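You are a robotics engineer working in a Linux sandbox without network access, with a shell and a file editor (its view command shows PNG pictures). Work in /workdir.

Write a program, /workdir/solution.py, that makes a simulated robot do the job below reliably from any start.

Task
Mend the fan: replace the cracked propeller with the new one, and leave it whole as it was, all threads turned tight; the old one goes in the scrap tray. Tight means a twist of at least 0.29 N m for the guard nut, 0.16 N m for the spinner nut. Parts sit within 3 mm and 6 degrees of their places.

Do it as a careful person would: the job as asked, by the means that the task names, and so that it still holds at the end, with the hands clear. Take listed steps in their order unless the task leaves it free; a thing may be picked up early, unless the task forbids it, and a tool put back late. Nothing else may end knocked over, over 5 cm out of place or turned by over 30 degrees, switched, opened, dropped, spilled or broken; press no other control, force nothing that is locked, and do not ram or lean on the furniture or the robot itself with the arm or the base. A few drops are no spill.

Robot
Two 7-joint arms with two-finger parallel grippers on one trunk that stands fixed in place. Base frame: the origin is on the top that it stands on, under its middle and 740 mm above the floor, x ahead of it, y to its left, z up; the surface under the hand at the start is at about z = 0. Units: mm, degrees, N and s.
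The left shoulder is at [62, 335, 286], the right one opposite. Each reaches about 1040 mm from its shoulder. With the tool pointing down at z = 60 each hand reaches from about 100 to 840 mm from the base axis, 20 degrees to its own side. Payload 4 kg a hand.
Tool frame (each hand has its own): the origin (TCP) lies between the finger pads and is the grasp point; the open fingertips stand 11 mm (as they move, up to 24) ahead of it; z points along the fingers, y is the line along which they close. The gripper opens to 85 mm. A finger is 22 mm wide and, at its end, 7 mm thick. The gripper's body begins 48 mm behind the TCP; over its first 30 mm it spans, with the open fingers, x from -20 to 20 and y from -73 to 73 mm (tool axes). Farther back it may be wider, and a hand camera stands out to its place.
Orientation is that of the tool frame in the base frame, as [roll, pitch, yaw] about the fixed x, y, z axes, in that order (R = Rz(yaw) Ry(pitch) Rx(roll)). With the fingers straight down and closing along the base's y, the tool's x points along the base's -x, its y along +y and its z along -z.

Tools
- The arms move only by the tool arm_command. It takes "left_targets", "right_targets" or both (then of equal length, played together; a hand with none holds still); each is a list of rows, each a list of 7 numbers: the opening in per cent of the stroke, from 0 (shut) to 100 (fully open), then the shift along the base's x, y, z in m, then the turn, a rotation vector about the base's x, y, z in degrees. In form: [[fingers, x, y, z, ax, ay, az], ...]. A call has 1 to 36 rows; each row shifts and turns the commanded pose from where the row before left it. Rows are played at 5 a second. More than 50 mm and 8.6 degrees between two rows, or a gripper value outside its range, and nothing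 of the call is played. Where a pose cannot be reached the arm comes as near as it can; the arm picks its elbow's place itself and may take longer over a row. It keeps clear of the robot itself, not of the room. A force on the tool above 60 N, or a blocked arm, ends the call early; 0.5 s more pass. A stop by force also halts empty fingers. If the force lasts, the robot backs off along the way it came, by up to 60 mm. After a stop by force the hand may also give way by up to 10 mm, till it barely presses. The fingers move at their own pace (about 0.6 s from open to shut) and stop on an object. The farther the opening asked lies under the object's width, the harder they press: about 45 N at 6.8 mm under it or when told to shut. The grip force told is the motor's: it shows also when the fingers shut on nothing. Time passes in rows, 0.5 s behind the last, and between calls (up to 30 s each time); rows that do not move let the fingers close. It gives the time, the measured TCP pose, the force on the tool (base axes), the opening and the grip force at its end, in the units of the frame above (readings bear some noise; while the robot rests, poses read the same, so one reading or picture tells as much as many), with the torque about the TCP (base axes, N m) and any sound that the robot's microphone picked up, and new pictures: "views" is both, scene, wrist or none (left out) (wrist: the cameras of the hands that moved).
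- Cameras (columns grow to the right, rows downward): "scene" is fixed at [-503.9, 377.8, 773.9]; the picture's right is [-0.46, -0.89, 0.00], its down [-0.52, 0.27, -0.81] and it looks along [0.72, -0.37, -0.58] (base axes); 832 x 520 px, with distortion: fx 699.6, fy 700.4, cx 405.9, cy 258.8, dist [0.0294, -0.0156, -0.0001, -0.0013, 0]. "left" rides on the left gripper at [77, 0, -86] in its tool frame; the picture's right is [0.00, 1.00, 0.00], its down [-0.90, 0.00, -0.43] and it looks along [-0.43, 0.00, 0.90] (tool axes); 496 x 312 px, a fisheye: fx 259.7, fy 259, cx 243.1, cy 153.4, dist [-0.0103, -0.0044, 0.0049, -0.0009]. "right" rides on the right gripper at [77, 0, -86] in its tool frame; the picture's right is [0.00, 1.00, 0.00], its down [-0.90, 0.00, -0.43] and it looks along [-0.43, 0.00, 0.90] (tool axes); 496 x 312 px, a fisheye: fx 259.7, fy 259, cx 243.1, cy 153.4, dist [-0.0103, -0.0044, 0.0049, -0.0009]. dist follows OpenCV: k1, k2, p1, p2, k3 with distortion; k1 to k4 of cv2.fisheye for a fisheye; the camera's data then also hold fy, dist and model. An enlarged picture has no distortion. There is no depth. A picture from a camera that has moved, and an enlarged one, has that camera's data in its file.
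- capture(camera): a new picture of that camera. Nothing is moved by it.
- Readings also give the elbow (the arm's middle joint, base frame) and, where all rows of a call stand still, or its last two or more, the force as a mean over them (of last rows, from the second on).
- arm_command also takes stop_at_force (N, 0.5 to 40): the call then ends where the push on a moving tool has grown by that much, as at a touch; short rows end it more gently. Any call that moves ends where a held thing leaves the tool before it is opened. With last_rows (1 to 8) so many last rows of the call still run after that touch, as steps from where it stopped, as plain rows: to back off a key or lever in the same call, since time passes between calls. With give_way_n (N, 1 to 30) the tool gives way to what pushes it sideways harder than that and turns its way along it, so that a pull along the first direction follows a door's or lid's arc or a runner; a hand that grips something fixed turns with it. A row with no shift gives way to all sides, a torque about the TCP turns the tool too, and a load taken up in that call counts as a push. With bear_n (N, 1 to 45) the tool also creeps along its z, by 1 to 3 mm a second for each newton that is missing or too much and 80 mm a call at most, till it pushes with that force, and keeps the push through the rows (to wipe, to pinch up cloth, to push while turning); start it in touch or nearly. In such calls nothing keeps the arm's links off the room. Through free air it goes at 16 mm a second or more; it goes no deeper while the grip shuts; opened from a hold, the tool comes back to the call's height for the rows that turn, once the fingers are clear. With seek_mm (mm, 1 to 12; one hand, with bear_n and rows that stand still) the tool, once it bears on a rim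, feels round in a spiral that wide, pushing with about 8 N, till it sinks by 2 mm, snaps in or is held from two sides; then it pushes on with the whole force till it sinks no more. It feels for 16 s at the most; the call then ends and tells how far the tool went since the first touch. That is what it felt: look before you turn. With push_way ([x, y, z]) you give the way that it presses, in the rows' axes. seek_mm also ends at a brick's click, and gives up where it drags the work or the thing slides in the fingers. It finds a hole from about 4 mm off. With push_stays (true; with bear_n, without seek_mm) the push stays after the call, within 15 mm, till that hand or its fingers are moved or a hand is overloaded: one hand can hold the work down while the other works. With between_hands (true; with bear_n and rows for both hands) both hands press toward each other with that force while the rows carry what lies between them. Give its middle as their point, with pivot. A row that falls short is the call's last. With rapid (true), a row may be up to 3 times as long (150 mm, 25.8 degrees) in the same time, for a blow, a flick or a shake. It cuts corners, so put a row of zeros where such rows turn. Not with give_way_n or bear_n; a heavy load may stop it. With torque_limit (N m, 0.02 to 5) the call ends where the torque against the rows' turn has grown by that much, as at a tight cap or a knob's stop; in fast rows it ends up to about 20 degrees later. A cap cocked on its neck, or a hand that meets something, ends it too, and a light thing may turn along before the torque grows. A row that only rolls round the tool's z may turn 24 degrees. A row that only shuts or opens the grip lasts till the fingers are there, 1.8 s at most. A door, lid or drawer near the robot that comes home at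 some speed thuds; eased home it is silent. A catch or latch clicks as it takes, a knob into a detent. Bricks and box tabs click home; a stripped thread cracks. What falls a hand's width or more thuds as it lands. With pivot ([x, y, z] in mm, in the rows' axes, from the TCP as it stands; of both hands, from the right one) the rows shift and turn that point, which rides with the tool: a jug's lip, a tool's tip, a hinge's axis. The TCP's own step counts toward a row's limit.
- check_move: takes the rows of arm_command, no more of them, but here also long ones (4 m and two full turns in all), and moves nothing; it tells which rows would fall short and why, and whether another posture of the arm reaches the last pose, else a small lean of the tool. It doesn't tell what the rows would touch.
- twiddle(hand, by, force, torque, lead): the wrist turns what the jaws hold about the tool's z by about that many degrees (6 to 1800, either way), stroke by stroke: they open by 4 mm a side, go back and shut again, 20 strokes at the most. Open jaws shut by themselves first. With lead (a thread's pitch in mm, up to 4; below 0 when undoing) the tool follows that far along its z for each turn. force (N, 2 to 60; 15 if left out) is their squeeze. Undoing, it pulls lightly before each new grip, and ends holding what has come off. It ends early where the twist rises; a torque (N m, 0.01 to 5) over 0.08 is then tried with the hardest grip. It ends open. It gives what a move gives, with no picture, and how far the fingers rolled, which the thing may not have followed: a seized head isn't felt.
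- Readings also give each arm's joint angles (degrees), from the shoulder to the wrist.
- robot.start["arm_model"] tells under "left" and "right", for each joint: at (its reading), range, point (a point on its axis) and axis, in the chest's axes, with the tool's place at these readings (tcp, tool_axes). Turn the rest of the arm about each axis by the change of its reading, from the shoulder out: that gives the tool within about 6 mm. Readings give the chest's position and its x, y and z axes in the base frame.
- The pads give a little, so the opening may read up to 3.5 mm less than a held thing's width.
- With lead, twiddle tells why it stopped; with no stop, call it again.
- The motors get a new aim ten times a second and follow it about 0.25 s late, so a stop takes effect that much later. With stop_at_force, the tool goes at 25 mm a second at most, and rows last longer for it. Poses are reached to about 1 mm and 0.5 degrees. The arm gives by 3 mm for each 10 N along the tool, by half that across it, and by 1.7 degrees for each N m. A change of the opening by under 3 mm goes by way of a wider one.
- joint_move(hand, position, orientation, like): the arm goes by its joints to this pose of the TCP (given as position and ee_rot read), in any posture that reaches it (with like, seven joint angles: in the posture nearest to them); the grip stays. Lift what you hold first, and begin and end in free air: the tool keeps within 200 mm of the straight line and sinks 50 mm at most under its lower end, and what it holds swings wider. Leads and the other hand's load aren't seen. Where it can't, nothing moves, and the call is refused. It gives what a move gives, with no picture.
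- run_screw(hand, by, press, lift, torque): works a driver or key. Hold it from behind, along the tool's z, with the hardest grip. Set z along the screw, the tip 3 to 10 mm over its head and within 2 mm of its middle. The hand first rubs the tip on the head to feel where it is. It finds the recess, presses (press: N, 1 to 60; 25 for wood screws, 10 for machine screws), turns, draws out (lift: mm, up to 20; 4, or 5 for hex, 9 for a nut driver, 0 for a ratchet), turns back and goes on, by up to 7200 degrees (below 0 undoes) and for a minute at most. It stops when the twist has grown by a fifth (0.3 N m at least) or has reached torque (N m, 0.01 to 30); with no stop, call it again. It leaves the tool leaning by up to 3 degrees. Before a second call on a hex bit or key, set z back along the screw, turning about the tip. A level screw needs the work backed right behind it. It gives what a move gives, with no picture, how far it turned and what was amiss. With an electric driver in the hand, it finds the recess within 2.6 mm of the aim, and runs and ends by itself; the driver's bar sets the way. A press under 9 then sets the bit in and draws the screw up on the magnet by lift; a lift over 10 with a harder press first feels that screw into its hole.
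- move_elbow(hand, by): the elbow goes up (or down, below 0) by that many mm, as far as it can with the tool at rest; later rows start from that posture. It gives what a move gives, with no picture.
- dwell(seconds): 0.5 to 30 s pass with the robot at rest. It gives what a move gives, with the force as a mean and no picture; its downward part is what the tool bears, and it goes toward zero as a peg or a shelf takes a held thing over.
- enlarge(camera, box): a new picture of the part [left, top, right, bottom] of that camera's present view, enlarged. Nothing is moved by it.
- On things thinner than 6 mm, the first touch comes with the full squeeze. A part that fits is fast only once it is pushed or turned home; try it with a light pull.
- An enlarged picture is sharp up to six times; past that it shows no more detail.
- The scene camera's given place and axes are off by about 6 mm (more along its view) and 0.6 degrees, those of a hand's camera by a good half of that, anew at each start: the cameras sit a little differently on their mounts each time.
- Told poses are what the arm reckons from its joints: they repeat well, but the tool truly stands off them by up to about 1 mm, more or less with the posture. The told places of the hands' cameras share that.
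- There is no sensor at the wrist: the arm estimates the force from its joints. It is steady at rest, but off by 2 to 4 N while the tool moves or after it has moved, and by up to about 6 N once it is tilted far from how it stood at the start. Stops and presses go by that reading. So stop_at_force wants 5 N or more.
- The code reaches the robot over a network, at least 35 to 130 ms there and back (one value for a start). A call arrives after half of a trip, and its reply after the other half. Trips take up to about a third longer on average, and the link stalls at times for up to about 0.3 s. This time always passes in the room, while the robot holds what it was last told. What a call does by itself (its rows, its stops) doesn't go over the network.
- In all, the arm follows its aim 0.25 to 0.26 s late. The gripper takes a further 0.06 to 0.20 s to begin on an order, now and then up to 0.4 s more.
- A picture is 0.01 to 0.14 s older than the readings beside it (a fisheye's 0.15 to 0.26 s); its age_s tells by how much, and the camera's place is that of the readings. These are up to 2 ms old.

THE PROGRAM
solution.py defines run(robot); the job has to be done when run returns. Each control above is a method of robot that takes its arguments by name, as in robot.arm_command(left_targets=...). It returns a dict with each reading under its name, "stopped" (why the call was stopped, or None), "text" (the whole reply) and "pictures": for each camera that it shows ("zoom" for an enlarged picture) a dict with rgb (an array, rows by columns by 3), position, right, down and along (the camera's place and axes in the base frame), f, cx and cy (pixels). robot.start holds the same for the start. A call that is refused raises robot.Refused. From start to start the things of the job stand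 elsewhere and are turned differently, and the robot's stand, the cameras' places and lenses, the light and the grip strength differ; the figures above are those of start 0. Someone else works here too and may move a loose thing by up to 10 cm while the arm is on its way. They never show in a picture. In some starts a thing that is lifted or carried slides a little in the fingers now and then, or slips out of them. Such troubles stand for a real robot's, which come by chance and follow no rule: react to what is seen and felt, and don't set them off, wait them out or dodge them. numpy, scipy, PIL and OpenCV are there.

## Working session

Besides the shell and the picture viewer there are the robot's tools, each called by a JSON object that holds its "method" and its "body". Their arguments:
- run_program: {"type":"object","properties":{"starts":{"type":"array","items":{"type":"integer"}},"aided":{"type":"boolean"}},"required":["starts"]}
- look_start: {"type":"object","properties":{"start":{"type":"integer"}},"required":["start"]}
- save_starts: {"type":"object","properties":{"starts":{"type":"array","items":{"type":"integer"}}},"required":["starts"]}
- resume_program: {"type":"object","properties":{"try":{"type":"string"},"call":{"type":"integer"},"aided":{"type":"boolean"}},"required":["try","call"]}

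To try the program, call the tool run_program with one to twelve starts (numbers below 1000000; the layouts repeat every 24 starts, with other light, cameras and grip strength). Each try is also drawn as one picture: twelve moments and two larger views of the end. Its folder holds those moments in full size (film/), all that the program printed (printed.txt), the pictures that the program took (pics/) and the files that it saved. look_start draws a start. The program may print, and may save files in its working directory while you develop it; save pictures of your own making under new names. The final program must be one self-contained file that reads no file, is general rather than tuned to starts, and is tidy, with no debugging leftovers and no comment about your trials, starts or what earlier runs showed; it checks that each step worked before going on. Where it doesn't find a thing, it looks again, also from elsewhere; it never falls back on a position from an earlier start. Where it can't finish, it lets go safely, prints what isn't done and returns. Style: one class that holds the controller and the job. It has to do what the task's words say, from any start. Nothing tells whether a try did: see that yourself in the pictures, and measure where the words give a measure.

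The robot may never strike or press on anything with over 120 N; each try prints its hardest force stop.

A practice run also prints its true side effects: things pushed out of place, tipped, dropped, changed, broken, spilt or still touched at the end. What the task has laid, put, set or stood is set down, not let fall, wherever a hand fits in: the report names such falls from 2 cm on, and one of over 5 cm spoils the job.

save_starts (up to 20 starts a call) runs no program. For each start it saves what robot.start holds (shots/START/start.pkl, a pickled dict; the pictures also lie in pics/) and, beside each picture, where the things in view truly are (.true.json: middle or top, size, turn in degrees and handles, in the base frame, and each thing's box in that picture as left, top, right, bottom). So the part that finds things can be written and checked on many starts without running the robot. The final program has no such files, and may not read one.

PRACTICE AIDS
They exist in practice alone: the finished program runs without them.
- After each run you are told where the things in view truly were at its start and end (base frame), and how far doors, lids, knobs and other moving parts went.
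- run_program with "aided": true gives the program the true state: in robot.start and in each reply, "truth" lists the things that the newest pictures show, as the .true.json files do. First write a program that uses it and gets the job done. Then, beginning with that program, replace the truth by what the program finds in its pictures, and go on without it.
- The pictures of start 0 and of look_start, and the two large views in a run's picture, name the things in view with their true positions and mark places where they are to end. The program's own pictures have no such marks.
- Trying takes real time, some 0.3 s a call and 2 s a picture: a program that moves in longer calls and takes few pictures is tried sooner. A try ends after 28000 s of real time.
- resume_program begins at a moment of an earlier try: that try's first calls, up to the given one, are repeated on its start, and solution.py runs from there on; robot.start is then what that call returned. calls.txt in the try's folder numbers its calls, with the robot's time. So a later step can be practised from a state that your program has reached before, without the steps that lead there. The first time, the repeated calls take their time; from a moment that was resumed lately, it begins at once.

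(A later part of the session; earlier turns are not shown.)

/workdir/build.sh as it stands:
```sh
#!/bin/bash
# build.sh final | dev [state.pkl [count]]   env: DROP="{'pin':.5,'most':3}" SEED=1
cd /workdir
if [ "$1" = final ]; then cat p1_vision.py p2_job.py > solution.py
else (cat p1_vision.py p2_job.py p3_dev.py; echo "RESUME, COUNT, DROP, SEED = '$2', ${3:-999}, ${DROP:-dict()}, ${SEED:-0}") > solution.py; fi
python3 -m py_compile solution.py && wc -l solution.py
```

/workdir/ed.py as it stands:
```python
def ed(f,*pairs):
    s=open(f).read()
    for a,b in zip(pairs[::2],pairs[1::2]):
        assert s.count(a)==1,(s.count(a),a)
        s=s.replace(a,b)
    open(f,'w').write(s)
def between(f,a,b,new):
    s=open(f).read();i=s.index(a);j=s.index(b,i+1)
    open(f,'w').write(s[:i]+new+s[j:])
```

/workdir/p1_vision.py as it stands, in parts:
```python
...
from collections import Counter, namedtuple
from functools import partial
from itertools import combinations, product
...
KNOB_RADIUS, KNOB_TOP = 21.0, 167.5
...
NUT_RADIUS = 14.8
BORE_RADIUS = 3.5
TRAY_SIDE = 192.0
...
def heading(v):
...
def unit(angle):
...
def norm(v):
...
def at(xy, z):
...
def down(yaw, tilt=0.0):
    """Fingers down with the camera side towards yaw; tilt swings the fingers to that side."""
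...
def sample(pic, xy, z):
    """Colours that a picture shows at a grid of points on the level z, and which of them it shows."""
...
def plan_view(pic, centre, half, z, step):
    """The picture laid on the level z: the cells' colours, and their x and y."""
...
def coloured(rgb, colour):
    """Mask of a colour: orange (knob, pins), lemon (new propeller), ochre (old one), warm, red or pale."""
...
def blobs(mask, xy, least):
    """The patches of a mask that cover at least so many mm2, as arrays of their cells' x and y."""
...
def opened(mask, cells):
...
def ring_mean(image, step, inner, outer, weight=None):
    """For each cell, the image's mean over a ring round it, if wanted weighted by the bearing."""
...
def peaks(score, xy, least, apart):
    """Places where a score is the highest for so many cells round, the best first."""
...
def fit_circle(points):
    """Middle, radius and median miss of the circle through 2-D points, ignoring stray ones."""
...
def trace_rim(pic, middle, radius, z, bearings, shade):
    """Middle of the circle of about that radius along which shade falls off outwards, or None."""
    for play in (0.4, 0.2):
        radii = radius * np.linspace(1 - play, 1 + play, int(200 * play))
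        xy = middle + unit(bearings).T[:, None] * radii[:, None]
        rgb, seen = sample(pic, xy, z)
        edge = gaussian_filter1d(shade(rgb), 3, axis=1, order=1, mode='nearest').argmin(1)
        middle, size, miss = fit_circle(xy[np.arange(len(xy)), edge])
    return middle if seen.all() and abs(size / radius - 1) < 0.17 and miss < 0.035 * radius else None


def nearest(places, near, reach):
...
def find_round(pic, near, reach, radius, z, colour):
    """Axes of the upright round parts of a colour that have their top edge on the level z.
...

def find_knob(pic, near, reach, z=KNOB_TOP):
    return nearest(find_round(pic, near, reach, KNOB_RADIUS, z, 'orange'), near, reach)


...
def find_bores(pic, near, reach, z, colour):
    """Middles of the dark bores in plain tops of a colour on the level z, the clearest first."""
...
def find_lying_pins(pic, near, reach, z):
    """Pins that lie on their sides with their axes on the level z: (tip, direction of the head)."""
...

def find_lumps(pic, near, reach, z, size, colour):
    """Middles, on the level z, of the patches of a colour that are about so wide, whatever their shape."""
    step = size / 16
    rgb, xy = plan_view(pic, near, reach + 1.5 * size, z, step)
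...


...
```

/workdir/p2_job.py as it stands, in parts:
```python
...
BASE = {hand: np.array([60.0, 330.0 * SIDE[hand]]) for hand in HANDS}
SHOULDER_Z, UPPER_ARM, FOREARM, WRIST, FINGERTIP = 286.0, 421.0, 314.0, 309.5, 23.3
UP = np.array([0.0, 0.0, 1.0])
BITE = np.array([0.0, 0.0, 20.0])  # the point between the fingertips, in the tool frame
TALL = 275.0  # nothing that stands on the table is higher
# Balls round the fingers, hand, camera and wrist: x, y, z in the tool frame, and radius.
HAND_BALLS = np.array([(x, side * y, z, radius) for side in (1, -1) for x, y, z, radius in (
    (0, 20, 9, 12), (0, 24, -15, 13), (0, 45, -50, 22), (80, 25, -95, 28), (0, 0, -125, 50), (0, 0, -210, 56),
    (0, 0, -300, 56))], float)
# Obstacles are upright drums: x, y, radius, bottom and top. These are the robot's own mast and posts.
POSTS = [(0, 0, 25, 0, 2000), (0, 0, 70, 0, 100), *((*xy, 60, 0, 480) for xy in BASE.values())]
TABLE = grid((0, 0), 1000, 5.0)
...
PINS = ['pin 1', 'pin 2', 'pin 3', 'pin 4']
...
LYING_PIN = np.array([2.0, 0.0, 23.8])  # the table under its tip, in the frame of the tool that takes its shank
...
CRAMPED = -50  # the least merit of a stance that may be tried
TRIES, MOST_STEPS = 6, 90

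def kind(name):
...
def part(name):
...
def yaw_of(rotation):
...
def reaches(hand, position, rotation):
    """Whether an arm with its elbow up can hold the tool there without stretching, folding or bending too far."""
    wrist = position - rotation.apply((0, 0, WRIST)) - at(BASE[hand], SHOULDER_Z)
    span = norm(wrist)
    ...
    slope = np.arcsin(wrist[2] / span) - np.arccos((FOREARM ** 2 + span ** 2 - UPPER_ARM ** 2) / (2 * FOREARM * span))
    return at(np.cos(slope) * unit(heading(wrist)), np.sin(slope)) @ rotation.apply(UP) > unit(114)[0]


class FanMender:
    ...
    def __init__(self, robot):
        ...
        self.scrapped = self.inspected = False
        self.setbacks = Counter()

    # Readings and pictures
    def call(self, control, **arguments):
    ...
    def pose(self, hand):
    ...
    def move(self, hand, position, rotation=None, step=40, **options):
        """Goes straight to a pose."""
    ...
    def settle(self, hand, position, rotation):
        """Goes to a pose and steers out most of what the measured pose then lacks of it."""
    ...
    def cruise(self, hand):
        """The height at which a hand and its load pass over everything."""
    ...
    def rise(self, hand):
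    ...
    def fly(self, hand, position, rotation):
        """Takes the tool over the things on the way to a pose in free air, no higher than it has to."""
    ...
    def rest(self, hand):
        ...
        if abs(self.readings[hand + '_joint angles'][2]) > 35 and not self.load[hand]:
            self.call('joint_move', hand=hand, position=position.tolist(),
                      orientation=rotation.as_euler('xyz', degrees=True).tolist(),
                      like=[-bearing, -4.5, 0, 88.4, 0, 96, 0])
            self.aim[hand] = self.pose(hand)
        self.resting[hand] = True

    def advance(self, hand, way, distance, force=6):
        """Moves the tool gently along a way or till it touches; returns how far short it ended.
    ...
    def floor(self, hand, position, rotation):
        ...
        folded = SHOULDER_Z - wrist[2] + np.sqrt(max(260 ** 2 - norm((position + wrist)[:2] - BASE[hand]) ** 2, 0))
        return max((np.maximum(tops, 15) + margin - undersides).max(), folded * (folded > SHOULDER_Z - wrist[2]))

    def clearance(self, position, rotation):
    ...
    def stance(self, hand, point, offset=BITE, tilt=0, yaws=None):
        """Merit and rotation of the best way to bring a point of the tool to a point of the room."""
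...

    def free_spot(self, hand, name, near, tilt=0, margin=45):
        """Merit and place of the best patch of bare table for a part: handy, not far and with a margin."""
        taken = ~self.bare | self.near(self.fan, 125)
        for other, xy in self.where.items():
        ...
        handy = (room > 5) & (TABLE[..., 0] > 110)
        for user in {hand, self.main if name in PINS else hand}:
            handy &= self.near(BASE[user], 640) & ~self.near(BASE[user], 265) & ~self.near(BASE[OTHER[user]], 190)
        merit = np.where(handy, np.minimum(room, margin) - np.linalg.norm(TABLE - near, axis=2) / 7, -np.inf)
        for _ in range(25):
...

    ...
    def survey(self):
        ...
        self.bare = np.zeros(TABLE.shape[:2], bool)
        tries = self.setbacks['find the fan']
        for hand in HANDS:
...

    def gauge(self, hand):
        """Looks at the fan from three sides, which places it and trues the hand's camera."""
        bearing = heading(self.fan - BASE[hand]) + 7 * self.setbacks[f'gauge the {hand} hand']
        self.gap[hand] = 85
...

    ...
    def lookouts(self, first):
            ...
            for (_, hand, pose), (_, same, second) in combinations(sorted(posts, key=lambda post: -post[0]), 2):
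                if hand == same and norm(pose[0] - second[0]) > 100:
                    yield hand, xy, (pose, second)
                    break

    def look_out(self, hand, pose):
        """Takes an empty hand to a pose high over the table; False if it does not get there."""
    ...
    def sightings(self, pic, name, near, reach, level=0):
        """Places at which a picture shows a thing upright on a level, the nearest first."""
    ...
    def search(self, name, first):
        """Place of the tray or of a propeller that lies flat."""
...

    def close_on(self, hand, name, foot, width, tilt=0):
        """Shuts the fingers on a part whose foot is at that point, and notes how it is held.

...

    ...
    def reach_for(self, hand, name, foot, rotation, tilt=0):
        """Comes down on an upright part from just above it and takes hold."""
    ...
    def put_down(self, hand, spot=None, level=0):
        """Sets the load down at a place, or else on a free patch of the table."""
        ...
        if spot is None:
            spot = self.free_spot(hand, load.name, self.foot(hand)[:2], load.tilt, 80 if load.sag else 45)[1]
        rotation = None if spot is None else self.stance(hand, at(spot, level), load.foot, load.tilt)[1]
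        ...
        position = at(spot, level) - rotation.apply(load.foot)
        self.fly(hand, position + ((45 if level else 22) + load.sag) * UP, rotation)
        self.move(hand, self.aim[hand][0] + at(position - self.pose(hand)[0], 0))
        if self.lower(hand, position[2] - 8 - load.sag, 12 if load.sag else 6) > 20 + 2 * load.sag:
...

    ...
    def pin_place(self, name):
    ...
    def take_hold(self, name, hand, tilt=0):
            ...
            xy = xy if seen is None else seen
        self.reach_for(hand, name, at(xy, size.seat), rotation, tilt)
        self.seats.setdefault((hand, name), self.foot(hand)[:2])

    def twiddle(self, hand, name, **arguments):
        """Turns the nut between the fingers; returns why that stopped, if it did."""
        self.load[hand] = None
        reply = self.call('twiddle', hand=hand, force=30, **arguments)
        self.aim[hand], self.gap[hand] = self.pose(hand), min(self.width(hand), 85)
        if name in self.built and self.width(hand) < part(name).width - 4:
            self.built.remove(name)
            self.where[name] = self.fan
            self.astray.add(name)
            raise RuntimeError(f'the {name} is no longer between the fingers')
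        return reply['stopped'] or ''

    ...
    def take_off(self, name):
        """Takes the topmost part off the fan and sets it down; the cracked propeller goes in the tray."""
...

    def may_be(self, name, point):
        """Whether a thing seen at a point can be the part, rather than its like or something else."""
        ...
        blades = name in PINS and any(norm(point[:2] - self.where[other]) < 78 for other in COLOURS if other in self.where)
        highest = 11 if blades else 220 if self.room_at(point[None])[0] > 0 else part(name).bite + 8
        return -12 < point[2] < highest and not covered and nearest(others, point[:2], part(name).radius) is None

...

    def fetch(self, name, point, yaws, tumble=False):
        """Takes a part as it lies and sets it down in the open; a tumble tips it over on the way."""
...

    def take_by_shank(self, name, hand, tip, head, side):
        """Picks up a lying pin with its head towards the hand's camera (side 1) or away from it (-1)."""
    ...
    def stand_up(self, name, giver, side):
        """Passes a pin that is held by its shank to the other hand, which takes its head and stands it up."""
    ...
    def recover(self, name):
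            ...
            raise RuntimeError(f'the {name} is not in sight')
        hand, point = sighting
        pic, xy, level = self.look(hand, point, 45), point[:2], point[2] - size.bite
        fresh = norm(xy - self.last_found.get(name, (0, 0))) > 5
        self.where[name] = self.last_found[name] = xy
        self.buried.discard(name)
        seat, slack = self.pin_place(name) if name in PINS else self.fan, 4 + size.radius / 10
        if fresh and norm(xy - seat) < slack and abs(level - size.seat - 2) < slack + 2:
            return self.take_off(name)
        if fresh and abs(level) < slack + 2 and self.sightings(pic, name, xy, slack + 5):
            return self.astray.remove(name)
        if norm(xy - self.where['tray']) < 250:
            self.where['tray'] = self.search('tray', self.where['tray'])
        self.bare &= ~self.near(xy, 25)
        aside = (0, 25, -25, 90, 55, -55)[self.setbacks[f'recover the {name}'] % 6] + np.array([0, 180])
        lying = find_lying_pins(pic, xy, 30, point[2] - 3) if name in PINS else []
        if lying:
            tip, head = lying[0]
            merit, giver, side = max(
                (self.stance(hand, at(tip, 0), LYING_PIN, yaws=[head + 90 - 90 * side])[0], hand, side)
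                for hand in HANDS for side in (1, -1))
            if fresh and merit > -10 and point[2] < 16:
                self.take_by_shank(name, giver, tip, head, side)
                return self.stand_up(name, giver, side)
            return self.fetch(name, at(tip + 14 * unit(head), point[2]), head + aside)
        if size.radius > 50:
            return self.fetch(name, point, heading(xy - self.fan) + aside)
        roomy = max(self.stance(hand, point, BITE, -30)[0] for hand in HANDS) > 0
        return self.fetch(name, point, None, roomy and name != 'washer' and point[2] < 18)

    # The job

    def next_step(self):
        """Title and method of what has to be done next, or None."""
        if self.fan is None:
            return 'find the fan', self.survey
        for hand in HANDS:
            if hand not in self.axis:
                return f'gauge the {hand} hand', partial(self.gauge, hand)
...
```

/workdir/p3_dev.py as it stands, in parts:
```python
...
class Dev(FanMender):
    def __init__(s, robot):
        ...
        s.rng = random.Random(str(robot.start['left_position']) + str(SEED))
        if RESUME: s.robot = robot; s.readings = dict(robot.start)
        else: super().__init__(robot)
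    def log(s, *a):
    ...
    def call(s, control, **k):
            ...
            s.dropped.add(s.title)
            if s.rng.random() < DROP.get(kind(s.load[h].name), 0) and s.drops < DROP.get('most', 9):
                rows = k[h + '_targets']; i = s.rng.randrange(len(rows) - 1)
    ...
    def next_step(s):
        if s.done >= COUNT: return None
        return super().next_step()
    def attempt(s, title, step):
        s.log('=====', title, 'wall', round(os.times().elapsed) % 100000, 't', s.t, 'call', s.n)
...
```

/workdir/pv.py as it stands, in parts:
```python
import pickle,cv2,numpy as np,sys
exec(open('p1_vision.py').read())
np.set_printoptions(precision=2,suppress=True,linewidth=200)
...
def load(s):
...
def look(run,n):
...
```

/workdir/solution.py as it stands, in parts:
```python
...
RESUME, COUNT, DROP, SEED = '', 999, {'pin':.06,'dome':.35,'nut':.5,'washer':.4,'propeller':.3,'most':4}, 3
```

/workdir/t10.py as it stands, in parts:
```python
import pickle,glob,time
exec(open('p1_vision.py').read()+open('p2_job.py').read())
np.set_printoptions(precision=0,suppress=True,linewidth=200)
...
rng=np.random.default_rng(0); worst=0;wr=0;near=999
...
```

View /workdir/m.png

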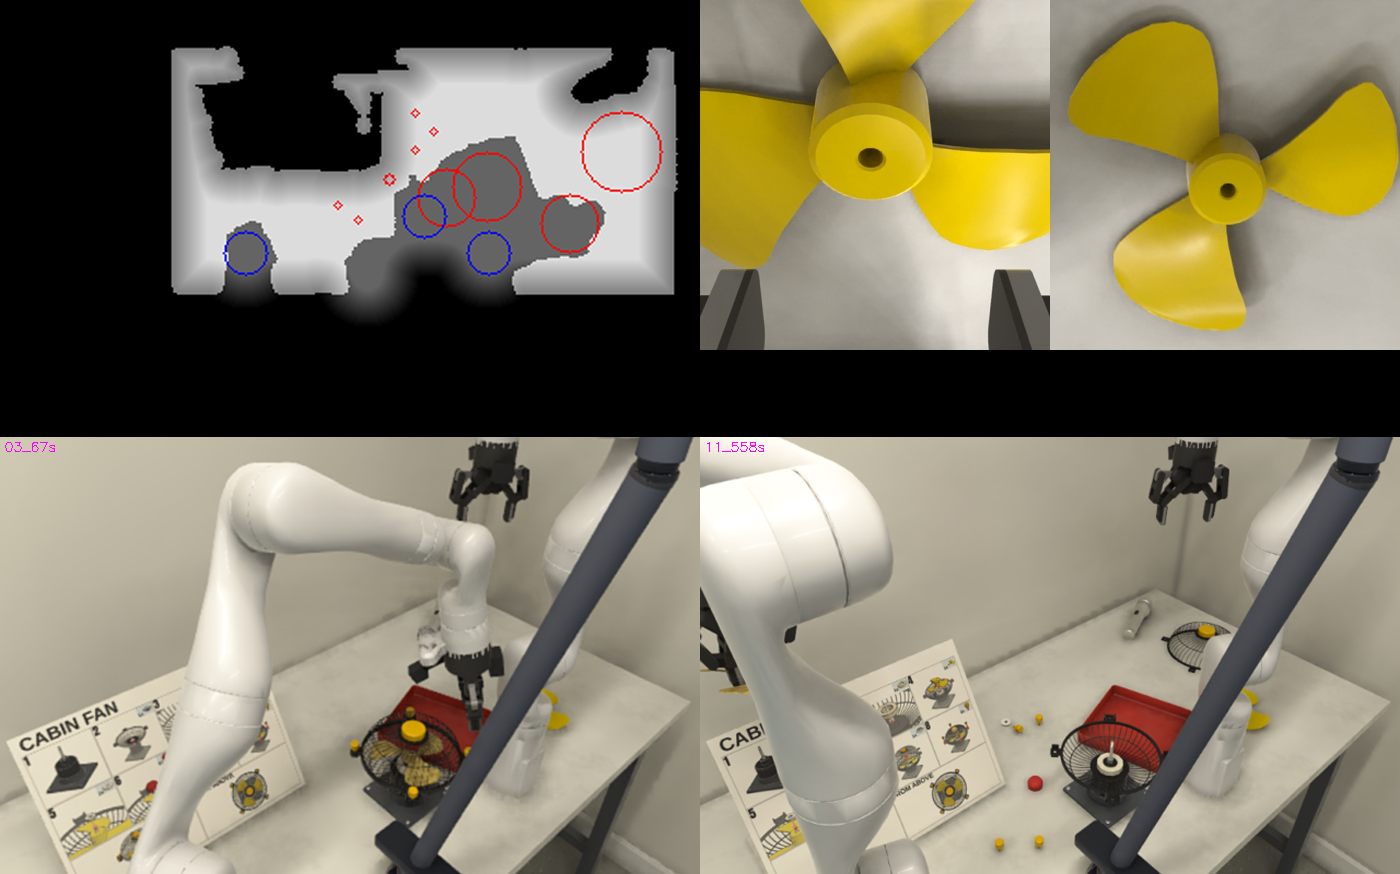

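```bash
cd /workdir && cat > t11.py <<'E'
from pv import *
for n in (37,40):
    pic=look('026_start55',n); near=np.array([46,-526.]); reach=25; z=26; colour='warm'
    step = 0.5
    rgb, xy = plan_view(pic, near, reach + 10, z, step)
    light = np.log(rgb.mean(2) + 10)
    top = ring_mean(light, step, 5, 9)
    unrest = np.sqrt(np.maximum(ring_mean(light ** 2, step, 5, 9) - top ** 2, 0))
    score = top - ring_mean(light, step, 0, BORE_RADIUS) - 2 * unrest
    i=np.unravel_index(score.argmax(),score.shape); print(score.max(),xy[i],ring_mean(coloured(rgb, colour), step, 5, 9)[i], rgb[i[0]+14,i[1]], rgb[i])
    print(rgb[i[0],i[1]-12:i[1]+13].mean(1).round()); print(rgb[i[0]-12:i[0]+13,i[1]].mean(1).round())
    def darkness(rgb):
        light = np.log(rgb.mean(2) + 10)
        return np.minimum(light[:, -1:] - light, 0.25)
    middle=xy[i]; radius=BORE_RADIUS; bearings=np.arange(0,360,6)
    for play in (0.4, 0.2):
        radii = radius * np.linspace(1 - play, 1 + play, int(200 * play))
        q = middle + unit(bearings).T[:, None] * radii[:, None]
        rgb, seen = sample(pic, q, z)
        edge = gaussian_filter1d(darkness(rgb), 3, axis=1, order=1, mode='nearest').argmin(1)
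        middle, size, miss = fit_circle(q[np.arange(len(q)), edge]); print(middle,size,miss,radii[edge].round(1))
    print(find_bores(pic,near,25,26,'warm'))
E
python3 t11.py
```

```text
0.79025525 [  46.5 -528.5] 1.0 [201.61 178.31   0.79] [68.06 53.35  0.  ]
[129. 128. 128. 128. 130. 104.  90.  54.  43.  40.  40.  39.  40.  41.  41.  39.  41.  49.  58.  90. 114. 126. 124. 123. 125.]
[129. 129. 127. 128. 127. 121.  30.  28.  29.  31.  36.  38.  40.  41.  44.  47.  46.  48.  70. 108. 103. 127. 127. 127. 127.]
[  46.66 -528.04] 3.843738723344421 0.09631104375596022 [3.6 3.6 3.6 3.6 3.5 3.5 3.5 3.5 3.4 3.4 3.4 3.4 4.5 4.4 4.4 4.4 4.3 4.3 4.3 4.2 4.2 4.1 4.  4.  3.9 3.9 3.8 3.8 3.7 3.7 3.6 3.6 3.6 3.1 3.2 3.2 3.3 3.3 3.3 3.3 3.4 3.4 3.4 3.5 3.5 3.5 3.5 3.6 3.6
 3.6 3.6 3.6 3.6 3.7 3.7 3.7 3.6 3.6 3.6 3.6]
[  46.59 -528.05] 3.8051466265978706 0.15415511052499475 [3.4 3.3 3.3 3.2 3.2 3.1 3.1 3.  2.9 2.9 2.9 2.9 4.  4.  3.9 3.9 3.9 3.8 3.9 3.9 3.9 3.8 3.8 3.8 3.8 3.8 3.8 3.8 3.8 3.8 3.8 3.8 3.8 3.8 3.4 3.6 3.7 3.7 3.7 3.8 3.8 3.9 3.9 4.  4.  4.  4.  4.  4.
 4.  3.9 3.9 3.9 3.8 3.8 3.7 3.6 3.6 3.5 3.4]
[]
0.7831518 [  47.5 -528.5] 1.0 [181.08 159.19   0.3 ] [47.51 37.95  7.3 ]
[115. 116. 116. 114.  94.  89.  49.  42.  39.  36.  33.  32.  31.  29.  28.  30.  29.  25.  40. 108. 111. 110. 110. 109. 109.]
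[112. 112. 111. 112. 110. 111.  76.  47.  38.  32.  31.  29.  31.  33.  35.  36.  37.  43.  54.  87. 101. 114. 114. 113. 113.]
[  47.06 -528.09] 3.7370733676061203 0.1146805144397618 [3.3 3.4 3.5 3.5 3.4 3.4 3.5 3.6 3.6 3.6 3.6 3.5 3.5 3.5 3.5 3.6 4.2 4.2 4.2 4.2 4.3 4.3 4.3 4.3 4.4 4.3 4.4 4.4 4.4 4.3 4.3 4.3 3.4 3.4 3.4 3.4 3.4 3.4 3.3 3.4 3.4 3.3 3.3 3.2 3.2 3.2 3.2 3.2 3.2
 3.2 3.2 3.2 3.2 3.3 3.3 3.3 3.2 3.3 3.3 3.3]
[  47.06 -528.1 ] 3.7523934926566507 0.1228592148506602 [3.9 3.9 3.8 3.7 3.7 3.7 3.7 3.6 3.5 3.4 3.3 3.2 3.2 3.2 3.2 3.7 3.7 3.7 3.7 3.7 3.7 3.7 3.7 3.7 3.8 3.7 3.8 3.9 3.9 3.9 3.8 3.9 3.9 3.9 3.2 3.2 3.2 3.2 3.3 3.4 3.4 3.5 3.5 3.5 3.6 3.6 3.6 3.7 3.7
 3.8 3.8 3.8 3.9 3.9 3.9 3.9 3.8 3.8 3.8 3.8]
[]
```

```bash
cd /workdir && cat > e2.py <<'E'
from ed import *
ed('p1_vision.py',
"    return middle if seen.all() and abs(size / radius - 1) < 0.17 and miss < 0.035 * radius else None",
"    scale = max(radius, 7)\n    return middle if seen.all() and abs(size - radius) < 0.17 * scale and miss < 0.035 * scale else None",
"def find_knob(pic, near, reach, z=KNOB_TOP):\n    return nearest(find_round(pic, near, reach, KNOB_RADIUS, z, 'orange'), near, reach)",
"def find_knob(pic, near, reach):\n    return nearest(find_round(pic, near, reach, KNOB_RADIUS, KNOB_TOP, 'orange'), near, reach)",
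'''def find_lumps(''','''def find_cap(pic, near, z):
    """Direction of the narrow end of the spinner nut, seen from above, if it lies on its side; else None."""
    rgb, xy = plan_view(pic, near, 26, z, 0.4)
    for patch in blobs(opened(coloured(rgb, 'red'), 5), xy, 300):
        _, sides, turn = cv2.minAreaRect(patch.astype(np.float32))
        if min(sides) < 0.82 * max(sides) < 30:
            turn += 90 * (sides[0] > sides[1])
            along = patch @ unit(turn)
            return turn + 180 * ((along > along.max() - 4).sum() > (along < along.min() + 4).sum())
    return None


def find_lumps(''')
E
python3 e2.py; cat > t12.py <<'E'
from pv import *
import re
for run,ns in (('026_start50',(23,70,73,76,79,82,85)),('026_start33',(64,73,76,79,108,111)),('026_start28',(52,56))):
    L=open(f'runs/{run}/log.txt').read().split('\n')
    for n in ns:
        i=[k for k,l in enumerate(L) if l.endswith(f' pic {n}')][0]; T=[t for t in L[i+1].split(' | ') if 'spinner' in t][0]
        c=np.array(eval(re.search(r'\[.*\]',T).group(0)),float); p=look(run,n)
        print(n,T[-28:],'cap',find_cap(p,c[:2],c[2]),'bore',find_bores(p,c[:2],8,c[2]+9,'red'),'round',find_round(p,c[:2],10,14.8,c[2]+3,'red'),'off-vertical',round(np.degrees(np.arctan2(norm(p['position'][:2]-c[:2]),p['position'][2]-c[2]))))
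for run,ns,near in (('026_start70',range(21,26),(322,-234)),('026_start28',(66,67,95,96),(287,-172))):
  for n in ns:
    p=look(run,n); step=1.85
    rgb,xy=plan_view(p,np.array(near,float),110,15,step)
    red=coloured(rgb,'red'); s=np.log(np.maximum(rgb[...,0]-rgb[...,1],0)+20)
    score=(ring_mean(s,step,0,12)-ring_mean(s,step,16,20))*(ring_mean(red,step,0,12)>.95)
    print(run,n,[(q.round().tolist(),round(float(score[np.all(xy==q,-1)][0]),2),round(float(ring_mean(red,step,16,20)[np.all(xy==q,-1)][0]),2)) for q in peaks(score,xy,.05,8)[:5]])
E
python3 t12.py
```

```text
23 pinner [197, 159, 9] -160 t0 cap None bore [] round [array([196.55, 159.48])] off-vertical 4
70 inner [194, 37, 89] -172 t95 cap 104.0363073348999 bore [] round [] off-vertical 16
73 nner [217, 556, 14] -117 t87 cap 146.3098487854004 bore [] round [array([217.06, 550.92])] off-vertical 21
76 nner [295, 623, 14] -175 t90 cap 94.76358127593994 bore [] round [array([298.5 , 619.31])] off-vertical 8
79 nner [114, 613, 14] -175 t90 cap None bore [] round [] off-vertical 23
82 spinner [203, 640, 14] 6 t90 cap 275.1943926811218 bore [] round [] off-vertical 23
85 pinner [364, 654, 14] 23 t87 cap 286.3895683288574 bore [] round [array([363.34, 654.5 ])] off-vertical 8
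64 nner [206, -37, 85] -44 t169 cap None bore [array([203.37, -36.1 ])] round [array([203.66, -34.95])] off-vertical 7
73 inner [240, 244, 9] -30 t180 cap None bore [array([241.7 , 243.74])] round [array([243. , 244.3])] off-vertical 10
76 inner [204, 174, 9] -62 t180 cap None bore [array([205.71, 173.89])] round [array([206.78, 174.24])] off-vertical 7
79 inner [330, 206, 9] 134 t180 cap None bore [array([328.25, 205.48])] round [array([326.83, 204.01])] off-vertical 17
108 inner [200, -52, 84] 63 t168 cap None bore [array([195.79, -51.68])] round [array([195.55, -51.15])] off-vertical 19
111 inner [351, -586, 9] 25 t180 cap None bore [array([ 351.55, -586.76])] round [array([ 350.14, -588.2 ])] off-vertical 18
52 pinner [208, 28, 87] 178 t11 cap None bore [] round [array([207.93,  27.3 ])] off-vertical 21
56 spinner [501, -59, 9] 136 t0 cap None bore [] round [array([501.68, -58.65])] off-vertical 9
026_start70 21 [([223.0, -161.0], 1.49, 0.46), ([395.0, -170.0], 0.68, 0.45), ([321.0, -233.0], 0.51, 0.86), ([262.0, -163.0], 0.49, 0.71), ([347.0, -166.0], 0.47, 0.71)]
026_start70 22 [([308.0, -135.0], 1.46, 0.58), ([262.0, -135.0], 1.44, 0.61), ([223.0, -220.0], 1.35, 0.5), ([223.0, -172.0], 1.21, 0.6), ([380.0, -227.0], 0.56, 0.56)]
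026_start70 23 [([334.0, -165.0], 0.87, 0.47), ([397.0, -172.0], 0.67, 0.44), ([332.0, -233.0], 0.6, 0.69), ([360.0, -166.0], 0.47, 0.69), ([334.0, -189.0], 0.46, 0.73)]
026_start70 24 [([408.0, -135.0], 1.67, 0.44), ([223.0, -183.0], 1.43, 0.45), ([234.0, -135.0], 1.36, 0.51), ([264.0, -135.0], 1.34, 0.73), ([384.0, -135.0], 1.34, 0.73)]
026_start70 25 []
026_start28 66 [([290.0, -73.0], 1.37, 0.43), ([188.0, -169.0], 1.34, 0.65), ([188.0, -147.0], 1.29, 0.73), ([188.0, -127.0], 1.24, 0.54), ([225.0, -234.0], 0.87, 0.34)]
026_start28 67 [([188.0, -180.0], 1.32, 0.65), ([188.0, -145.0], 1.3, 0.73), ([303.0, -202.0], 0.78, 0.4), ([220.0, -239.0], 0.76, 0.48), ([269.0, -86.0], 0.64, 0.37)]
026_start28 95 [([288.0, -73.0], 1.4, 0.42), ([188.0, -171.0], 1.33, 0.64), ([188.0, -147.0], 1.29, 0.73), ([188.0, -127.0], 1.23, 0.54), ([225.0, -236.0], 0.86, 0.32)]
026_start28 96 [([188.0, -180.0], 1.3, 0.65), ([188.0, -145.0], 1.3, 0.73), ([221.0, -239.0], 0.76, 0.47), ([305.0, -202.0], 0.76, 0.44), ([268.0, -86.0], 0.63, 0.35)]
```

```bash
cd /workdir && cat > t13.py <<'E'
from pv import *
def find_in_tray(pic,near,reach,z):
    step=2.0
    rgb,xy=plan_view(pic,near,reach+25,z,step)
    red=coloured(rgb,'red'); light=np.log(rgb[...,0]+10)
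    score=(ring_mean(light,step,0,12)-ring_mean(light,step,16,20))*(ring_mean(red,step,0,18)>.93)
    P=peaks(score,xy,.1,8)
    found=[trace_rim(pic,g,NUT_RADIUS,z,np.arange(0,360,6),lambda rgb:rgb[...,0]) for g in P]
    return [(g.round().tolist(),round(float(score[np.all(xy==g,-1)][0]),2),f is not None) for g,f in zip(P,found)][:4]
for run,ns,near in (('026_start70',[*range(21,26),*range(60,68)],(322,-234)),('026_start28',(66,67,68,95,96),(287,-172))):
  for n in ns:
    print(run,n,find_in_tray(look(run,n),np.array(near,float),150,15))
E
python3 t13.py
```

```text
026_start70 21 [([259.0, -165.0], 0.67, False), ([387.0, -171.0], 0.64, False), ([345.0, -169.0], 0.63, False), ([297.0, -167.0], 0.62, False)]
026_start70 22 [([287.0, -115.0], 0.73, False), ([357.0, -201.0], 0.6, False), ([329.0, -165.0], 0.59, False), ([315.0, -147.0], 0.59, False)]
026_start70 23 [([337.0, -169.0], 0.86, False), ([387.0, -173.0], 0.75, False), ([337.0, -209.0], 0.56, False), ([383.0, -217.0], 0.17, False)]
026_start70 24 [([281.0, -73.0], 0.94, False), ([317.0, -73.0], 0.86, False), ([229.0, -181.0], 0.69, False), ([253.0, -183.0], 0.65, False)]
026_start70 25 []
026_start70 60 []
026_start70 61 []
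026_start70 62 []
026_start70 63 []
026_start70 64 []
026_start70 65 [([263.0, -165.0], 0.66, False), ([337.0, -235.0], 0.53, True), ([377.0, -219.0], 0.16, False), ([251.0, -223.0], 0.16, False)]
026_start70 66 [([263.0, -139.0], 0.58, False), ([329.0, -231.0], 0.57, True), ([369.0, -221.0], 0.55, False), ([331.0, -201.0], 0.33, False)]
026_start70 67 [([341.0, -235.0], 0.74, False), ([341.0, -203.0], 0.64, False), ([381.0, -219.0], 0.28, False)]
026_start28 66 [([302.0, -211.0], 0.84, False), ([290.0, -91.0], 0.61, False), ([250.0, -169.0], 0.2, False), ([194.0, -143.0], 0.17, False)]
026_start28 67 [([186.0, -145.0], 0.19, False), ([222.0, -233.0], 0.14, False), ([244.0, -169.0], 0.11, False)]
026_start28 68 [([202.0, -137.0], 0.64, False), ([224.0, -181.0], 0.64, False), ([330.0, -125.0], 0.57, False), ([324.0, -107.0], 0.56, False)]
026_start28 95 [([302.0, -211.0], 0.85, False), ([288.0, -89.0], 0.65, False), ([250.0, -169.0], 0.2, False), ([192.0, -143.0], 0.18, False)]
026_start28 96 [([184.0, -145.0], 0.2, False), ([242.0, -167.0], 0.11, False), ([212.0, -193.0], 0.1, False)]
```

```bash
cd /workdir && cat > e3.py <<'E'
from ed import *
f='p2_job.py'
ed(f,
'''    (0, 20, 9, 12), (0, 24, -15, 13), (0, 45, -50, 22), (80, 25, -95, 28), (0, 0, -125, 50), (0, 0, -210, 56),
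    (0, 0, -300, 56))], float)
''','''    (0, 20, 9, 12), (0, 24, -15, 13), (0, 45, -50, 22), (0, 48, -88, 24), (80, 25, -95, 28), (-22, 15, -105, 28),
    (0, 0, -125, 50), (0, 0, -210, 56), (0, 0, -300, 56))], float)
''',
'''BITE = np.array([0.0, 0.0, 20.0])  # the point between the fingertips, in the tool frame
''','''BITE = np.array([0.0, 0.0, 20.0])  # the point between the fingertips, in the tool frame
CAMERA = np.array([77.0, 0.0, -86.0])
''',
'''    return at(np.cos(slope) * unit(heading(wrist)), np.sin(slope)) @ rotation.apply(UP) > unit(114)[0]
''','''    fingers = rotation.apply(UP)
    along, under = (at(np.cos(angle) * unit(heading(wrist)), np.sin(angle)) @ fingers
                    for angle in (slope, slope - np.pi / 2))
    return along > unit(114)[0] and under > 0
''',
'''    """Whether an arm with its elbow up can hold the tool there without stretching, folding or bending too far."""''',
'''    """Whether an arm with its elbow up can hold the tool there, with the wrist bent down but not too far."""''',
'''            self.call('joint_move', hand=hand, position=position.tolist(),
                      orientation=rotation.as_euler('xyz', degrees=True).tolist(),
                      like=[-bearing, -4.5, 0, 88.4, 0, 96, 0])
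            self.aim[hand] = self.pose(hand)
''','''            with suppress(self.robot.Refused):  # then the elbow stays where it has drifted to
                self.call('joint_move', hand=hand, position=position.tolist(),
                          orientation=rotation.as_euler('xyz', degrees=True).tolist(),
                          like=[-bearing, -4.5, 0, 88.4, 0, 96, 0])
            self.aim[hand] = self.pose(hand)
''',
'''    def free_spot(self, hand, name, near, tilt=0, margin=45):
        """Merit and place of the best patch of bare table for a part: handy, not far and with a margin."""
''','''    def free_spot(self, hand, name, near, tilt=0, rough=False):
        """Merit and place of the best patch of bare table for a part: handy, not far and with a margin.

        A part that is held roughly may tip or roll, and gets a wider margin.
        """
''',
"{hand, self.main if name in PINS else hand}:", "{hand, self.main if name in PINS and not rough else hand}:",
"np.minimum(room, margin) - np.linalg.norm(TABLE - near, axis=2) / 7, -np.inf)",
"np.minimum(room, 45 + 45 * rough) - np.linalg.norm(TABLE - near, axis=2) / 7, -np.inf)",
"load.tilt, 80 if load.sag else 45)[1]", "load.tilt, load.sag > 0)[1]",
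'''        self.fly(hand, position + ((45 if level else 22) + load.sag) * UP, rotation)
''','''        if load.tilt > 20:  # high up, the wrist has room to turn over
            self.rise(hand)
            self.fly(hand, at(position, self.cruise(hand)), down(yaw_of(rotation)))
            self.move(hand, self.aim[hand][0], rotation)
        self.fly(hand, position + ((45 if level else 22) + load.sag) * UP, rotation)
''',
'''                if hand == same and norm(pose[0] - second[0]) > 100:
''','''                if hand == same and norm(pose[0] - second[0] + pose[1].apply(CAMERA) - second[1].apply(CAMERA)) > 130:
''',
'''        self.reach_for(hand, name, at(xy, size.seat), rotation, tilt)
        self.seats.setdefault''','''        try:
            self.reach_for(hand, name, at(xy, size.seat), rotation, tilt)
        except RuntimeError:
            if name in self.built and self.setbacks[self.doing] % 2:
                self.lose(name, xy)
            raise
        self.seats.setdefault''',
'''            self.built.remove(name)
            self.where[name] = self.fan
            self.astray.add(name)
''','''            self.lose(name, self.fan)
''',
'''    def close_on(self, hand''','''    def lose(self, name, xy):
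        """Notes that a part is not on the fan as it should be."""
        self.built.remove(name)
        self.where[name] = xy
        self.astray.add(name)

    def close_on(self, hand''',
'''        self.setbacks = Counter()
''','''        self.doing, self.setbacks = '', Counter()  # the step in hand, and how often each one has failed
''',
"self.setbacks['find the fan']","self.setbacks[self.doing]",
"self.setbacks[f'gauge the {hand} hand']","self.setbacks[self.doing]",
'''        try:
            step()
''','''        self.doing = title
        try:
            step()
''',
"TRIES, MOST_STEPS = 6, 90","TRIES, MOST_STEPS = 8, 120",
'''        highest = 11 if blades''','''        if name == 'spinner nut' and self.in_tray(point):
            return False
        highest = 11 if blades''',
'''    def may_be(self''','''    def in_tray(self, point):
        offset = point[:2] - self.where['tray']
        return all(abs(offset @ unit(self.turn['tray'] + side)) < TRAY_SIDE / 2 + 5 for side in (0, 90))

    def may_be(self''')
between(f,'    def fetch(self','    def take_by_shank(','''    def look_down(self, hand, point):
        """A close picture of a point, from straight above if the hand can get there."""
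        merit, rotation = self.stance(hand, at(point, 300), CAMERA, 12)
        if merit > -8:
            self.look_out(hand, (at(point, 420) - rotation.apply(CAMERA), rotation))
        return self.look(hand, point, 45)

    def grasp_for(self, name, point, yaws, tumble):
        """The best way to get at a part: merit, hand, rotation and tilt, and the tilt for setting it down."""
        tilts, last = ((-40,), 50) if tumble else ((0, -20, -35, 45), 0)
        options = [(*self.stance(hand, point, BITE, tilt, yaws), hand, tilt)
                   for hand in HANDS if self.free_spot(hand, name, point[:2], last, True)[1] is not None
                   for tilt in tilts]
        merit, rotation, hand, tilt = max(
            options, key=lambda option: option[0] - abs(option[3]) / 2 - norm(point[:2] - BASE[option[2]]) / 40,
            default=(-np.inf, None, None, None))
        return merit, hand, rotation, tilt, last

    def fetch(self, name, point, ways):
        """Takes a part as it lies and sets it down in the open.

        The ways to do so come in order of liking, each as the tool's yaws and whether to give the part a
        quarter turn, which brings up its side towards the hand's camera.
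        """
        size = part(name)
        point = at(point, max(point[2], 10))
        grasps = [self.grasp_for(name, point, *way) for way in ways]
        merit, hand, rotation, tilt, last = max(grasps, key=lambda grasp: min(grasp[0], -8))
        if merit < CRAMPED:
            raise RuntimeError(f'no hand can reach the {name}')
        way, doubt = rotation.apply(UP), 12 + size.radius / 3
        back = 35 + doubt + 2 * abs(tilt)
        start = point - (BITE[2] + back) * way
        above = at(start, max(start[2], 200 if tilt else 0)), down(yaw_of(rotation), max(tilt, 0))
        self.gap[hand] = 1.25 * size.gap
        self.rise(hand)
        self.fly(hand, *above)
        try:
            self.settle(hand, start, rotation)
            short = self.advance(hand, way, back + doubt)
            if short > 2 * doubt + 15:
                raise RuntimeError(f'the hand met something on its way to the {name}')
            if short > 1:
                self.move(hand, self.aim[hand][0] - 1.5 * way)
            bite = self.pose(hand)[0] + BITE[2] * way
            self.close_on(hand, name, bite - min(size.bite, bite[2]) * UP * (not last), 0, last)
        finally:
            self.move(hand, start, step=10)
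            self.move(hand, *above)
        self.put_down(hand)

''')
between(f,'        hand, point = sighting\n','    # The job','''        hand, point = sighting
        pic, level, doubt = self.look_down(hand, point), point[2] - size.bite, 4.5 + size.radius / 4
        upright = self.sightings(pic, name, point[:2], doubt + 3, level)
        cap = find_cap(pic, point[:2], point[2]) if name == 'spinner nut' else None
        if name == 'spinner nut' and (cap is not None or find_bores(pic, point[:2], 10, point[2] + 8, 'red')):
            upright = []
        xy = upright[0] if upright else point[:2]
        point, fresh = at(xy, point[2]), norm(xy - self.last_found.get(name, (0, 0))) > 5
        self.where[name] = self.last_found[name] = xy
        self.buried.discard(name)
        seat = self.pin_place(name) if name in PINS else self.fan
        if fresh and norm(xy - seat) < 4 + size.radius / 10 and abs(level - size.seat - 2) < doubt:
            return self.take_off(name)
        if fresh and upright and abs(level) < doubt:
            return self.astray.remove(name)
        if norm(xy - self.where['tray']) < 250:
            self.where['tray'] = self.search('tray', self.where['tray'])
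        self.bare &= ~self.near(xy, 25)
        aside = (0, 25, -25, 90)[self.setbacks[self.doing] % 4] + np.array([0, 180])
        ways = [(None, True), (None, False)] if name != 'washer' and point[2] < 20 and not upright else [(None, False)]
        lying = find_lying_pins(pic, xy, 30, point[2] - 3) if name in PINS else []
        if lying:
            tip, head = lying[0]
            merit, giver, side = max(
                (self.stance(hand, at(tip, 0), LYING_PIN, yaws=[head + 90 - 90 * side])[0], hand, side)
                for hand in HANDS for side in (1, -1))
            if fresh and merit > -10 and point[2] < 16:
                self.take_by_shank(name, giver, tip, head, side)
                return self.stand_up(name, giver, side)
            point, ways = at(tip + 20 * unit(head), point[2]), [(head + aside, False), (head + aside + 90, False)]
        elif cap is not None:
            ways = [([cap], True), ([cap + 180], True)] * bool(point[2] < 25) + [(cap + aside, False), (None, False)]
        elif size.radius > 50:
            ways = [(heading(xy - self.fan) + aside, False), (None, False)]
        return self.fetch(name, point, ways)

''')
ed('p1_vision.py','from functools import partial','from contextlib import suppress\nfrom functools import partial')
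ed('p3_dev.py',
'''        return super().next_step()
''','''        step = super().next_step()
        cycle = DROP.get('cycle')
        if cycle and step:
            name = cycle[s.start_no % len(cycle)]
            after = {'dome': 'spinner nut', 'spinner nut': 'washer', 'washer': 'old propeller', 'pin': 'dome'}.get(name)
            if s.drops >= DROP.get('most', 9) and not s.astray and not any(s.load.values()): return None
            if name == 'pin' and s.built[-1] in ('dome', *PINS[:3]) and not s.astray and not any(s.load.values()) and step[0].startswith('take'):
                if s.built[-1] == 'dome': s.up = True
                if getattr(s, 'up', False):
                    pin = PINS[len(s.built) - 4]; s.dropped = set(); return f'put the {pin} on', partial(s.put_on, pin)
            elif name == 'pin' and s.built[-1] == 'pin 4': s.up = False
            elif step[0] == f'take the {after} off' and not s.astray:
                s.dropped = set(); return f'put the {name} on', partial(s.put_on, name)
            elif name == 'propeller' and step[0] == 'put the washer on':
                s.dropped = set(); return 'take the new propeller off', partial(s.take_off, 'new propeller')
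        return step
''',
"if s.rng.random() < DROP.get(kind(s.load[h].name), 0)","if s.rng.random() < (DROP['p'] * (kind(s.load[h].name) == kind(DROP['cycle'][s.start_no % len(DROP['cycle'])])) if 'cycle' in DROP else DROP.get(kind(s.load[h].name), 0))",
"        if RESUME: s.robot","        s.start_no = int(abs(robot.start['left_position'][0] * 10))\n        if RESUME: s.robot")
E
python3 e3.py && ./build.sh final && python3 t9.py && python3 t10.py
```

```text
1397 solution.py
(160, 50) right [(45, 0, 8), (135, 0, 8), (45, 0, 6), (135, 0, 8)]
(160, -150) left [(225, 0, 8), (-45, 0, 8), (45, -12, 2), (-45, 0, 8)]
(160, 150) right [(45, 0, 8), (-45, -12, 2), (45, 0, 8), (135, 0, 8)]
(160, -50) left [(225, 0, 8), (-45, 0, 6), (225, 0, 8), (-45, 0, 8)]
(190, -100) left [(225, 0, 8), (-45, 0, 8), (45, 0, 8), (-45, 0, 8)]
(160, 50) (47, -195) left 0 7 149 17
(160, 50) (21, -173) left 0 26 221 32
(160, 50) (109, -160) left 0 27 -54 30
(160, 50) (-16, -170) left 0 28 231 46
(160, -50) (-17, -164) left 0 29 246 32
(160, -150) (51, -520) right -15 30 267 67
(160, -150) (138, -540) right -8 30 -70 69
(160, 50)
70   -32l45    -30l45    -29l45    -91r-20   -34r45    -36r45   -108l0    -106l0     -64l-35   -45l-35   -31r45    -29r45 
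85   -12l-35   -15l-35   -30l45    -64r-20   -39r-35   -37r-35  -129l0    -126l0     -35l-35    -9l-35    -8l-35   -10l-35
100     8l-35     5l-35    -4l-35   -43r-20    -2r-35     0r-35  -105l0    -104l0      -2l-35    11l-35    12l-35    10l-35
120    24l-35    22l-35    19l-35    -8r-20     0r-35    11r-35  -102l0     -95l0      -8l-20    21l-35    28l-35    26l-35
140    26l-35    24l-35    22l-35    16r-20   -14r-20    21r-35  -137l0    -146r0       8l-20    23l-20    24l-20    28l-35
(160, -150)
70   -33r45    -29l45    -30l45    -35r45    -65r-35   -71r-35   -31r45    -32l45   -105l0    -103l0     -31r45    -31r45 
85   -11r-35    -9r-35    -8r-35    -9r-35   -69r-20   -75r-20   -15r-35   -37l45   -128l0    -124l0     -31r45    -13r-35
100     9r-35    10r-35    12r-35    11r-35   -60r-20   -74r-20     1r-35    -4l-35  -157l0     -99l0       5r-35     7r-35
120    25r-35    27r-35    28r-35    22r-35   -68r0     -84l0      17l-35    -3r45   -157l0     -12r45     21r-35    23r-35
140    27r-35    28r-35    24r-20    28r-35   -62r0     -86r0      23l-35    -2r45   -160l0      -8r45     24r-35    26r-35
025_start27 [159.  51.] 18 3.9
   l[312 311][-28  48]7 l[280 330][0 0]0 l[306 136][0 0]232 r[159 221][-28 -48]37 l[404 571][-28  48]-48 r[397  47][0 0]-42 l[161 548][0 0]65 r[ 25 133][0 0]49 r[306 -34][0 0]50 r[ 12 136][0 0]6 r[397 -47][-55   0]45 l[ 159 -119][-28  48]-80 l[ 12 -34][ 28 -48]267 l[  25 -133][0 0]266 r[ 280 -330][0 0]0 r[ 490 -330][0 0]90 r[ 161 -548][0 0]25 r[ 404 -571][0 0]55
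025_start30 [ 160. -150.] 15 3.6
   l[312 311][0 0]-4 l[280 330][0 0]0 l[490 330][0 0]90 l[161 548][ 28 -48]98 l[160  20][0 0]-72 r[ 25 133][0 0]4 l[307 -65][-55   0]206 l[  25 -133][0 0]-49 r[ 307 -235][-28 -48]-78 l[  13 -235][-27  48]-8 r[ 280 -330][0 0]0 r[ 160 -320][110   0]-42 r[ 490 -330][0 0]-45 r[ 161 -548][0 0]-65 r[ 404 -571][0 0]-35
025_start40 [160. 150.] 18 3.5
   l[312 311][-28  48]7 l[280 330][0 0]0 l[307 235][-28 -48]12 l[160 320][110   0]-3 l[307  65][0 0]-47 l[404 571][-28  48]132 l[397  47][0 0]-85 l[161 548][0 0]65 r[ 13 235][-28 -48]8 r[ 25 133][0 0]4 l[160 -20][-28 -48]-80 r[397 -47][-55   0]45 r[13 65][55  0]89 l[  25 -133][0 0]266 r[ 280 -330][0 0]0 r[ 490 -330][-55   0]0 r[ 161 -548][28 48]262 r[ 404 -571][55 95]-65
025_start57 [161. -50.] 18 3.8
   l[312 311][0 0]41 l[280 330][0 0]0 l[490 330][-55   0]90 r[161 120][-28 -48]80 l[404 571][0 0]80 l[308  35][0 0]-50 l[397  47][-110    0]219 l[161 548][0 0]-25 r[ 25 133][0 0]49 r[397 -47][-110    0]141 r[14 35][28 48]93 r[ 308 -135][0 0]38 l[  25 -133][0 0]266 l[  14 -135][28 48]267 l[ 161 -220][55  0]-74 r[ 280 -330][0 0]0 r[ 490 -330][0 0]-45 r[ 404 -571][0 0]235
45.99886222924386 7.850850625363366 87.55171037268009
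```

```bash
cd /workdir && cat > e4.py <<'E'
from ed import *
f='p2_job.py'
ed(f,'''        if load.tilt > 20:  # high up, the wrist has room to turn over
            self.rise(hand)
            self.fly(hand, at(position, self.cruise(hand)), down(yaw_of(rotation)))
            self.move(hand, self.aim[hand][0], rotation)
''','',
'''        return max((np.maximum(tops, 15) + margin - undersides).max(), folded * (folded > SHOULDER_Z - wrist[2]))
''','''        return max((np.maximum(tops, 15) + margin - undersides).max(), folded * (folded > SHOULDER_Z - wrist[2]),
                   300 * (wrist[2] < 0.9 * WRIST))  # lower down, a leaning tool may flip the wrist over
''')
E
python3 e4.py; python3 - <<'E'
import pickle,glob
for f in sorted(glob.glob('/workdir/shots/*/start.pkl'),key=lambda f:int(f.split('/')[-2]))[:48]:
    d=pickle.load(open(f,'rb')); print(f.split('/')[-2],int(abs(d['left_position'][0]*10))%4,end='; ')
E
ls shots | wc -l
```

```text
0 0; 1 0; 2 0; 3 2; 4 1; 5 0; 6 2; 7 3; 8 2; 9 0; 10 1; 11 1; 12 3; 13 1; 14 1; 15 0; 16 0; 17 3; 18 3; 19 3; 20 1; 21 2; 22 3; 23 0; 24
```

```bash
cd /workdir && DROP="{'cycle':['dome','spinner nut'],'p':.85,'most':5}" SEED=4 ./build.sh dev
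```

```text
1511 solution.py
```

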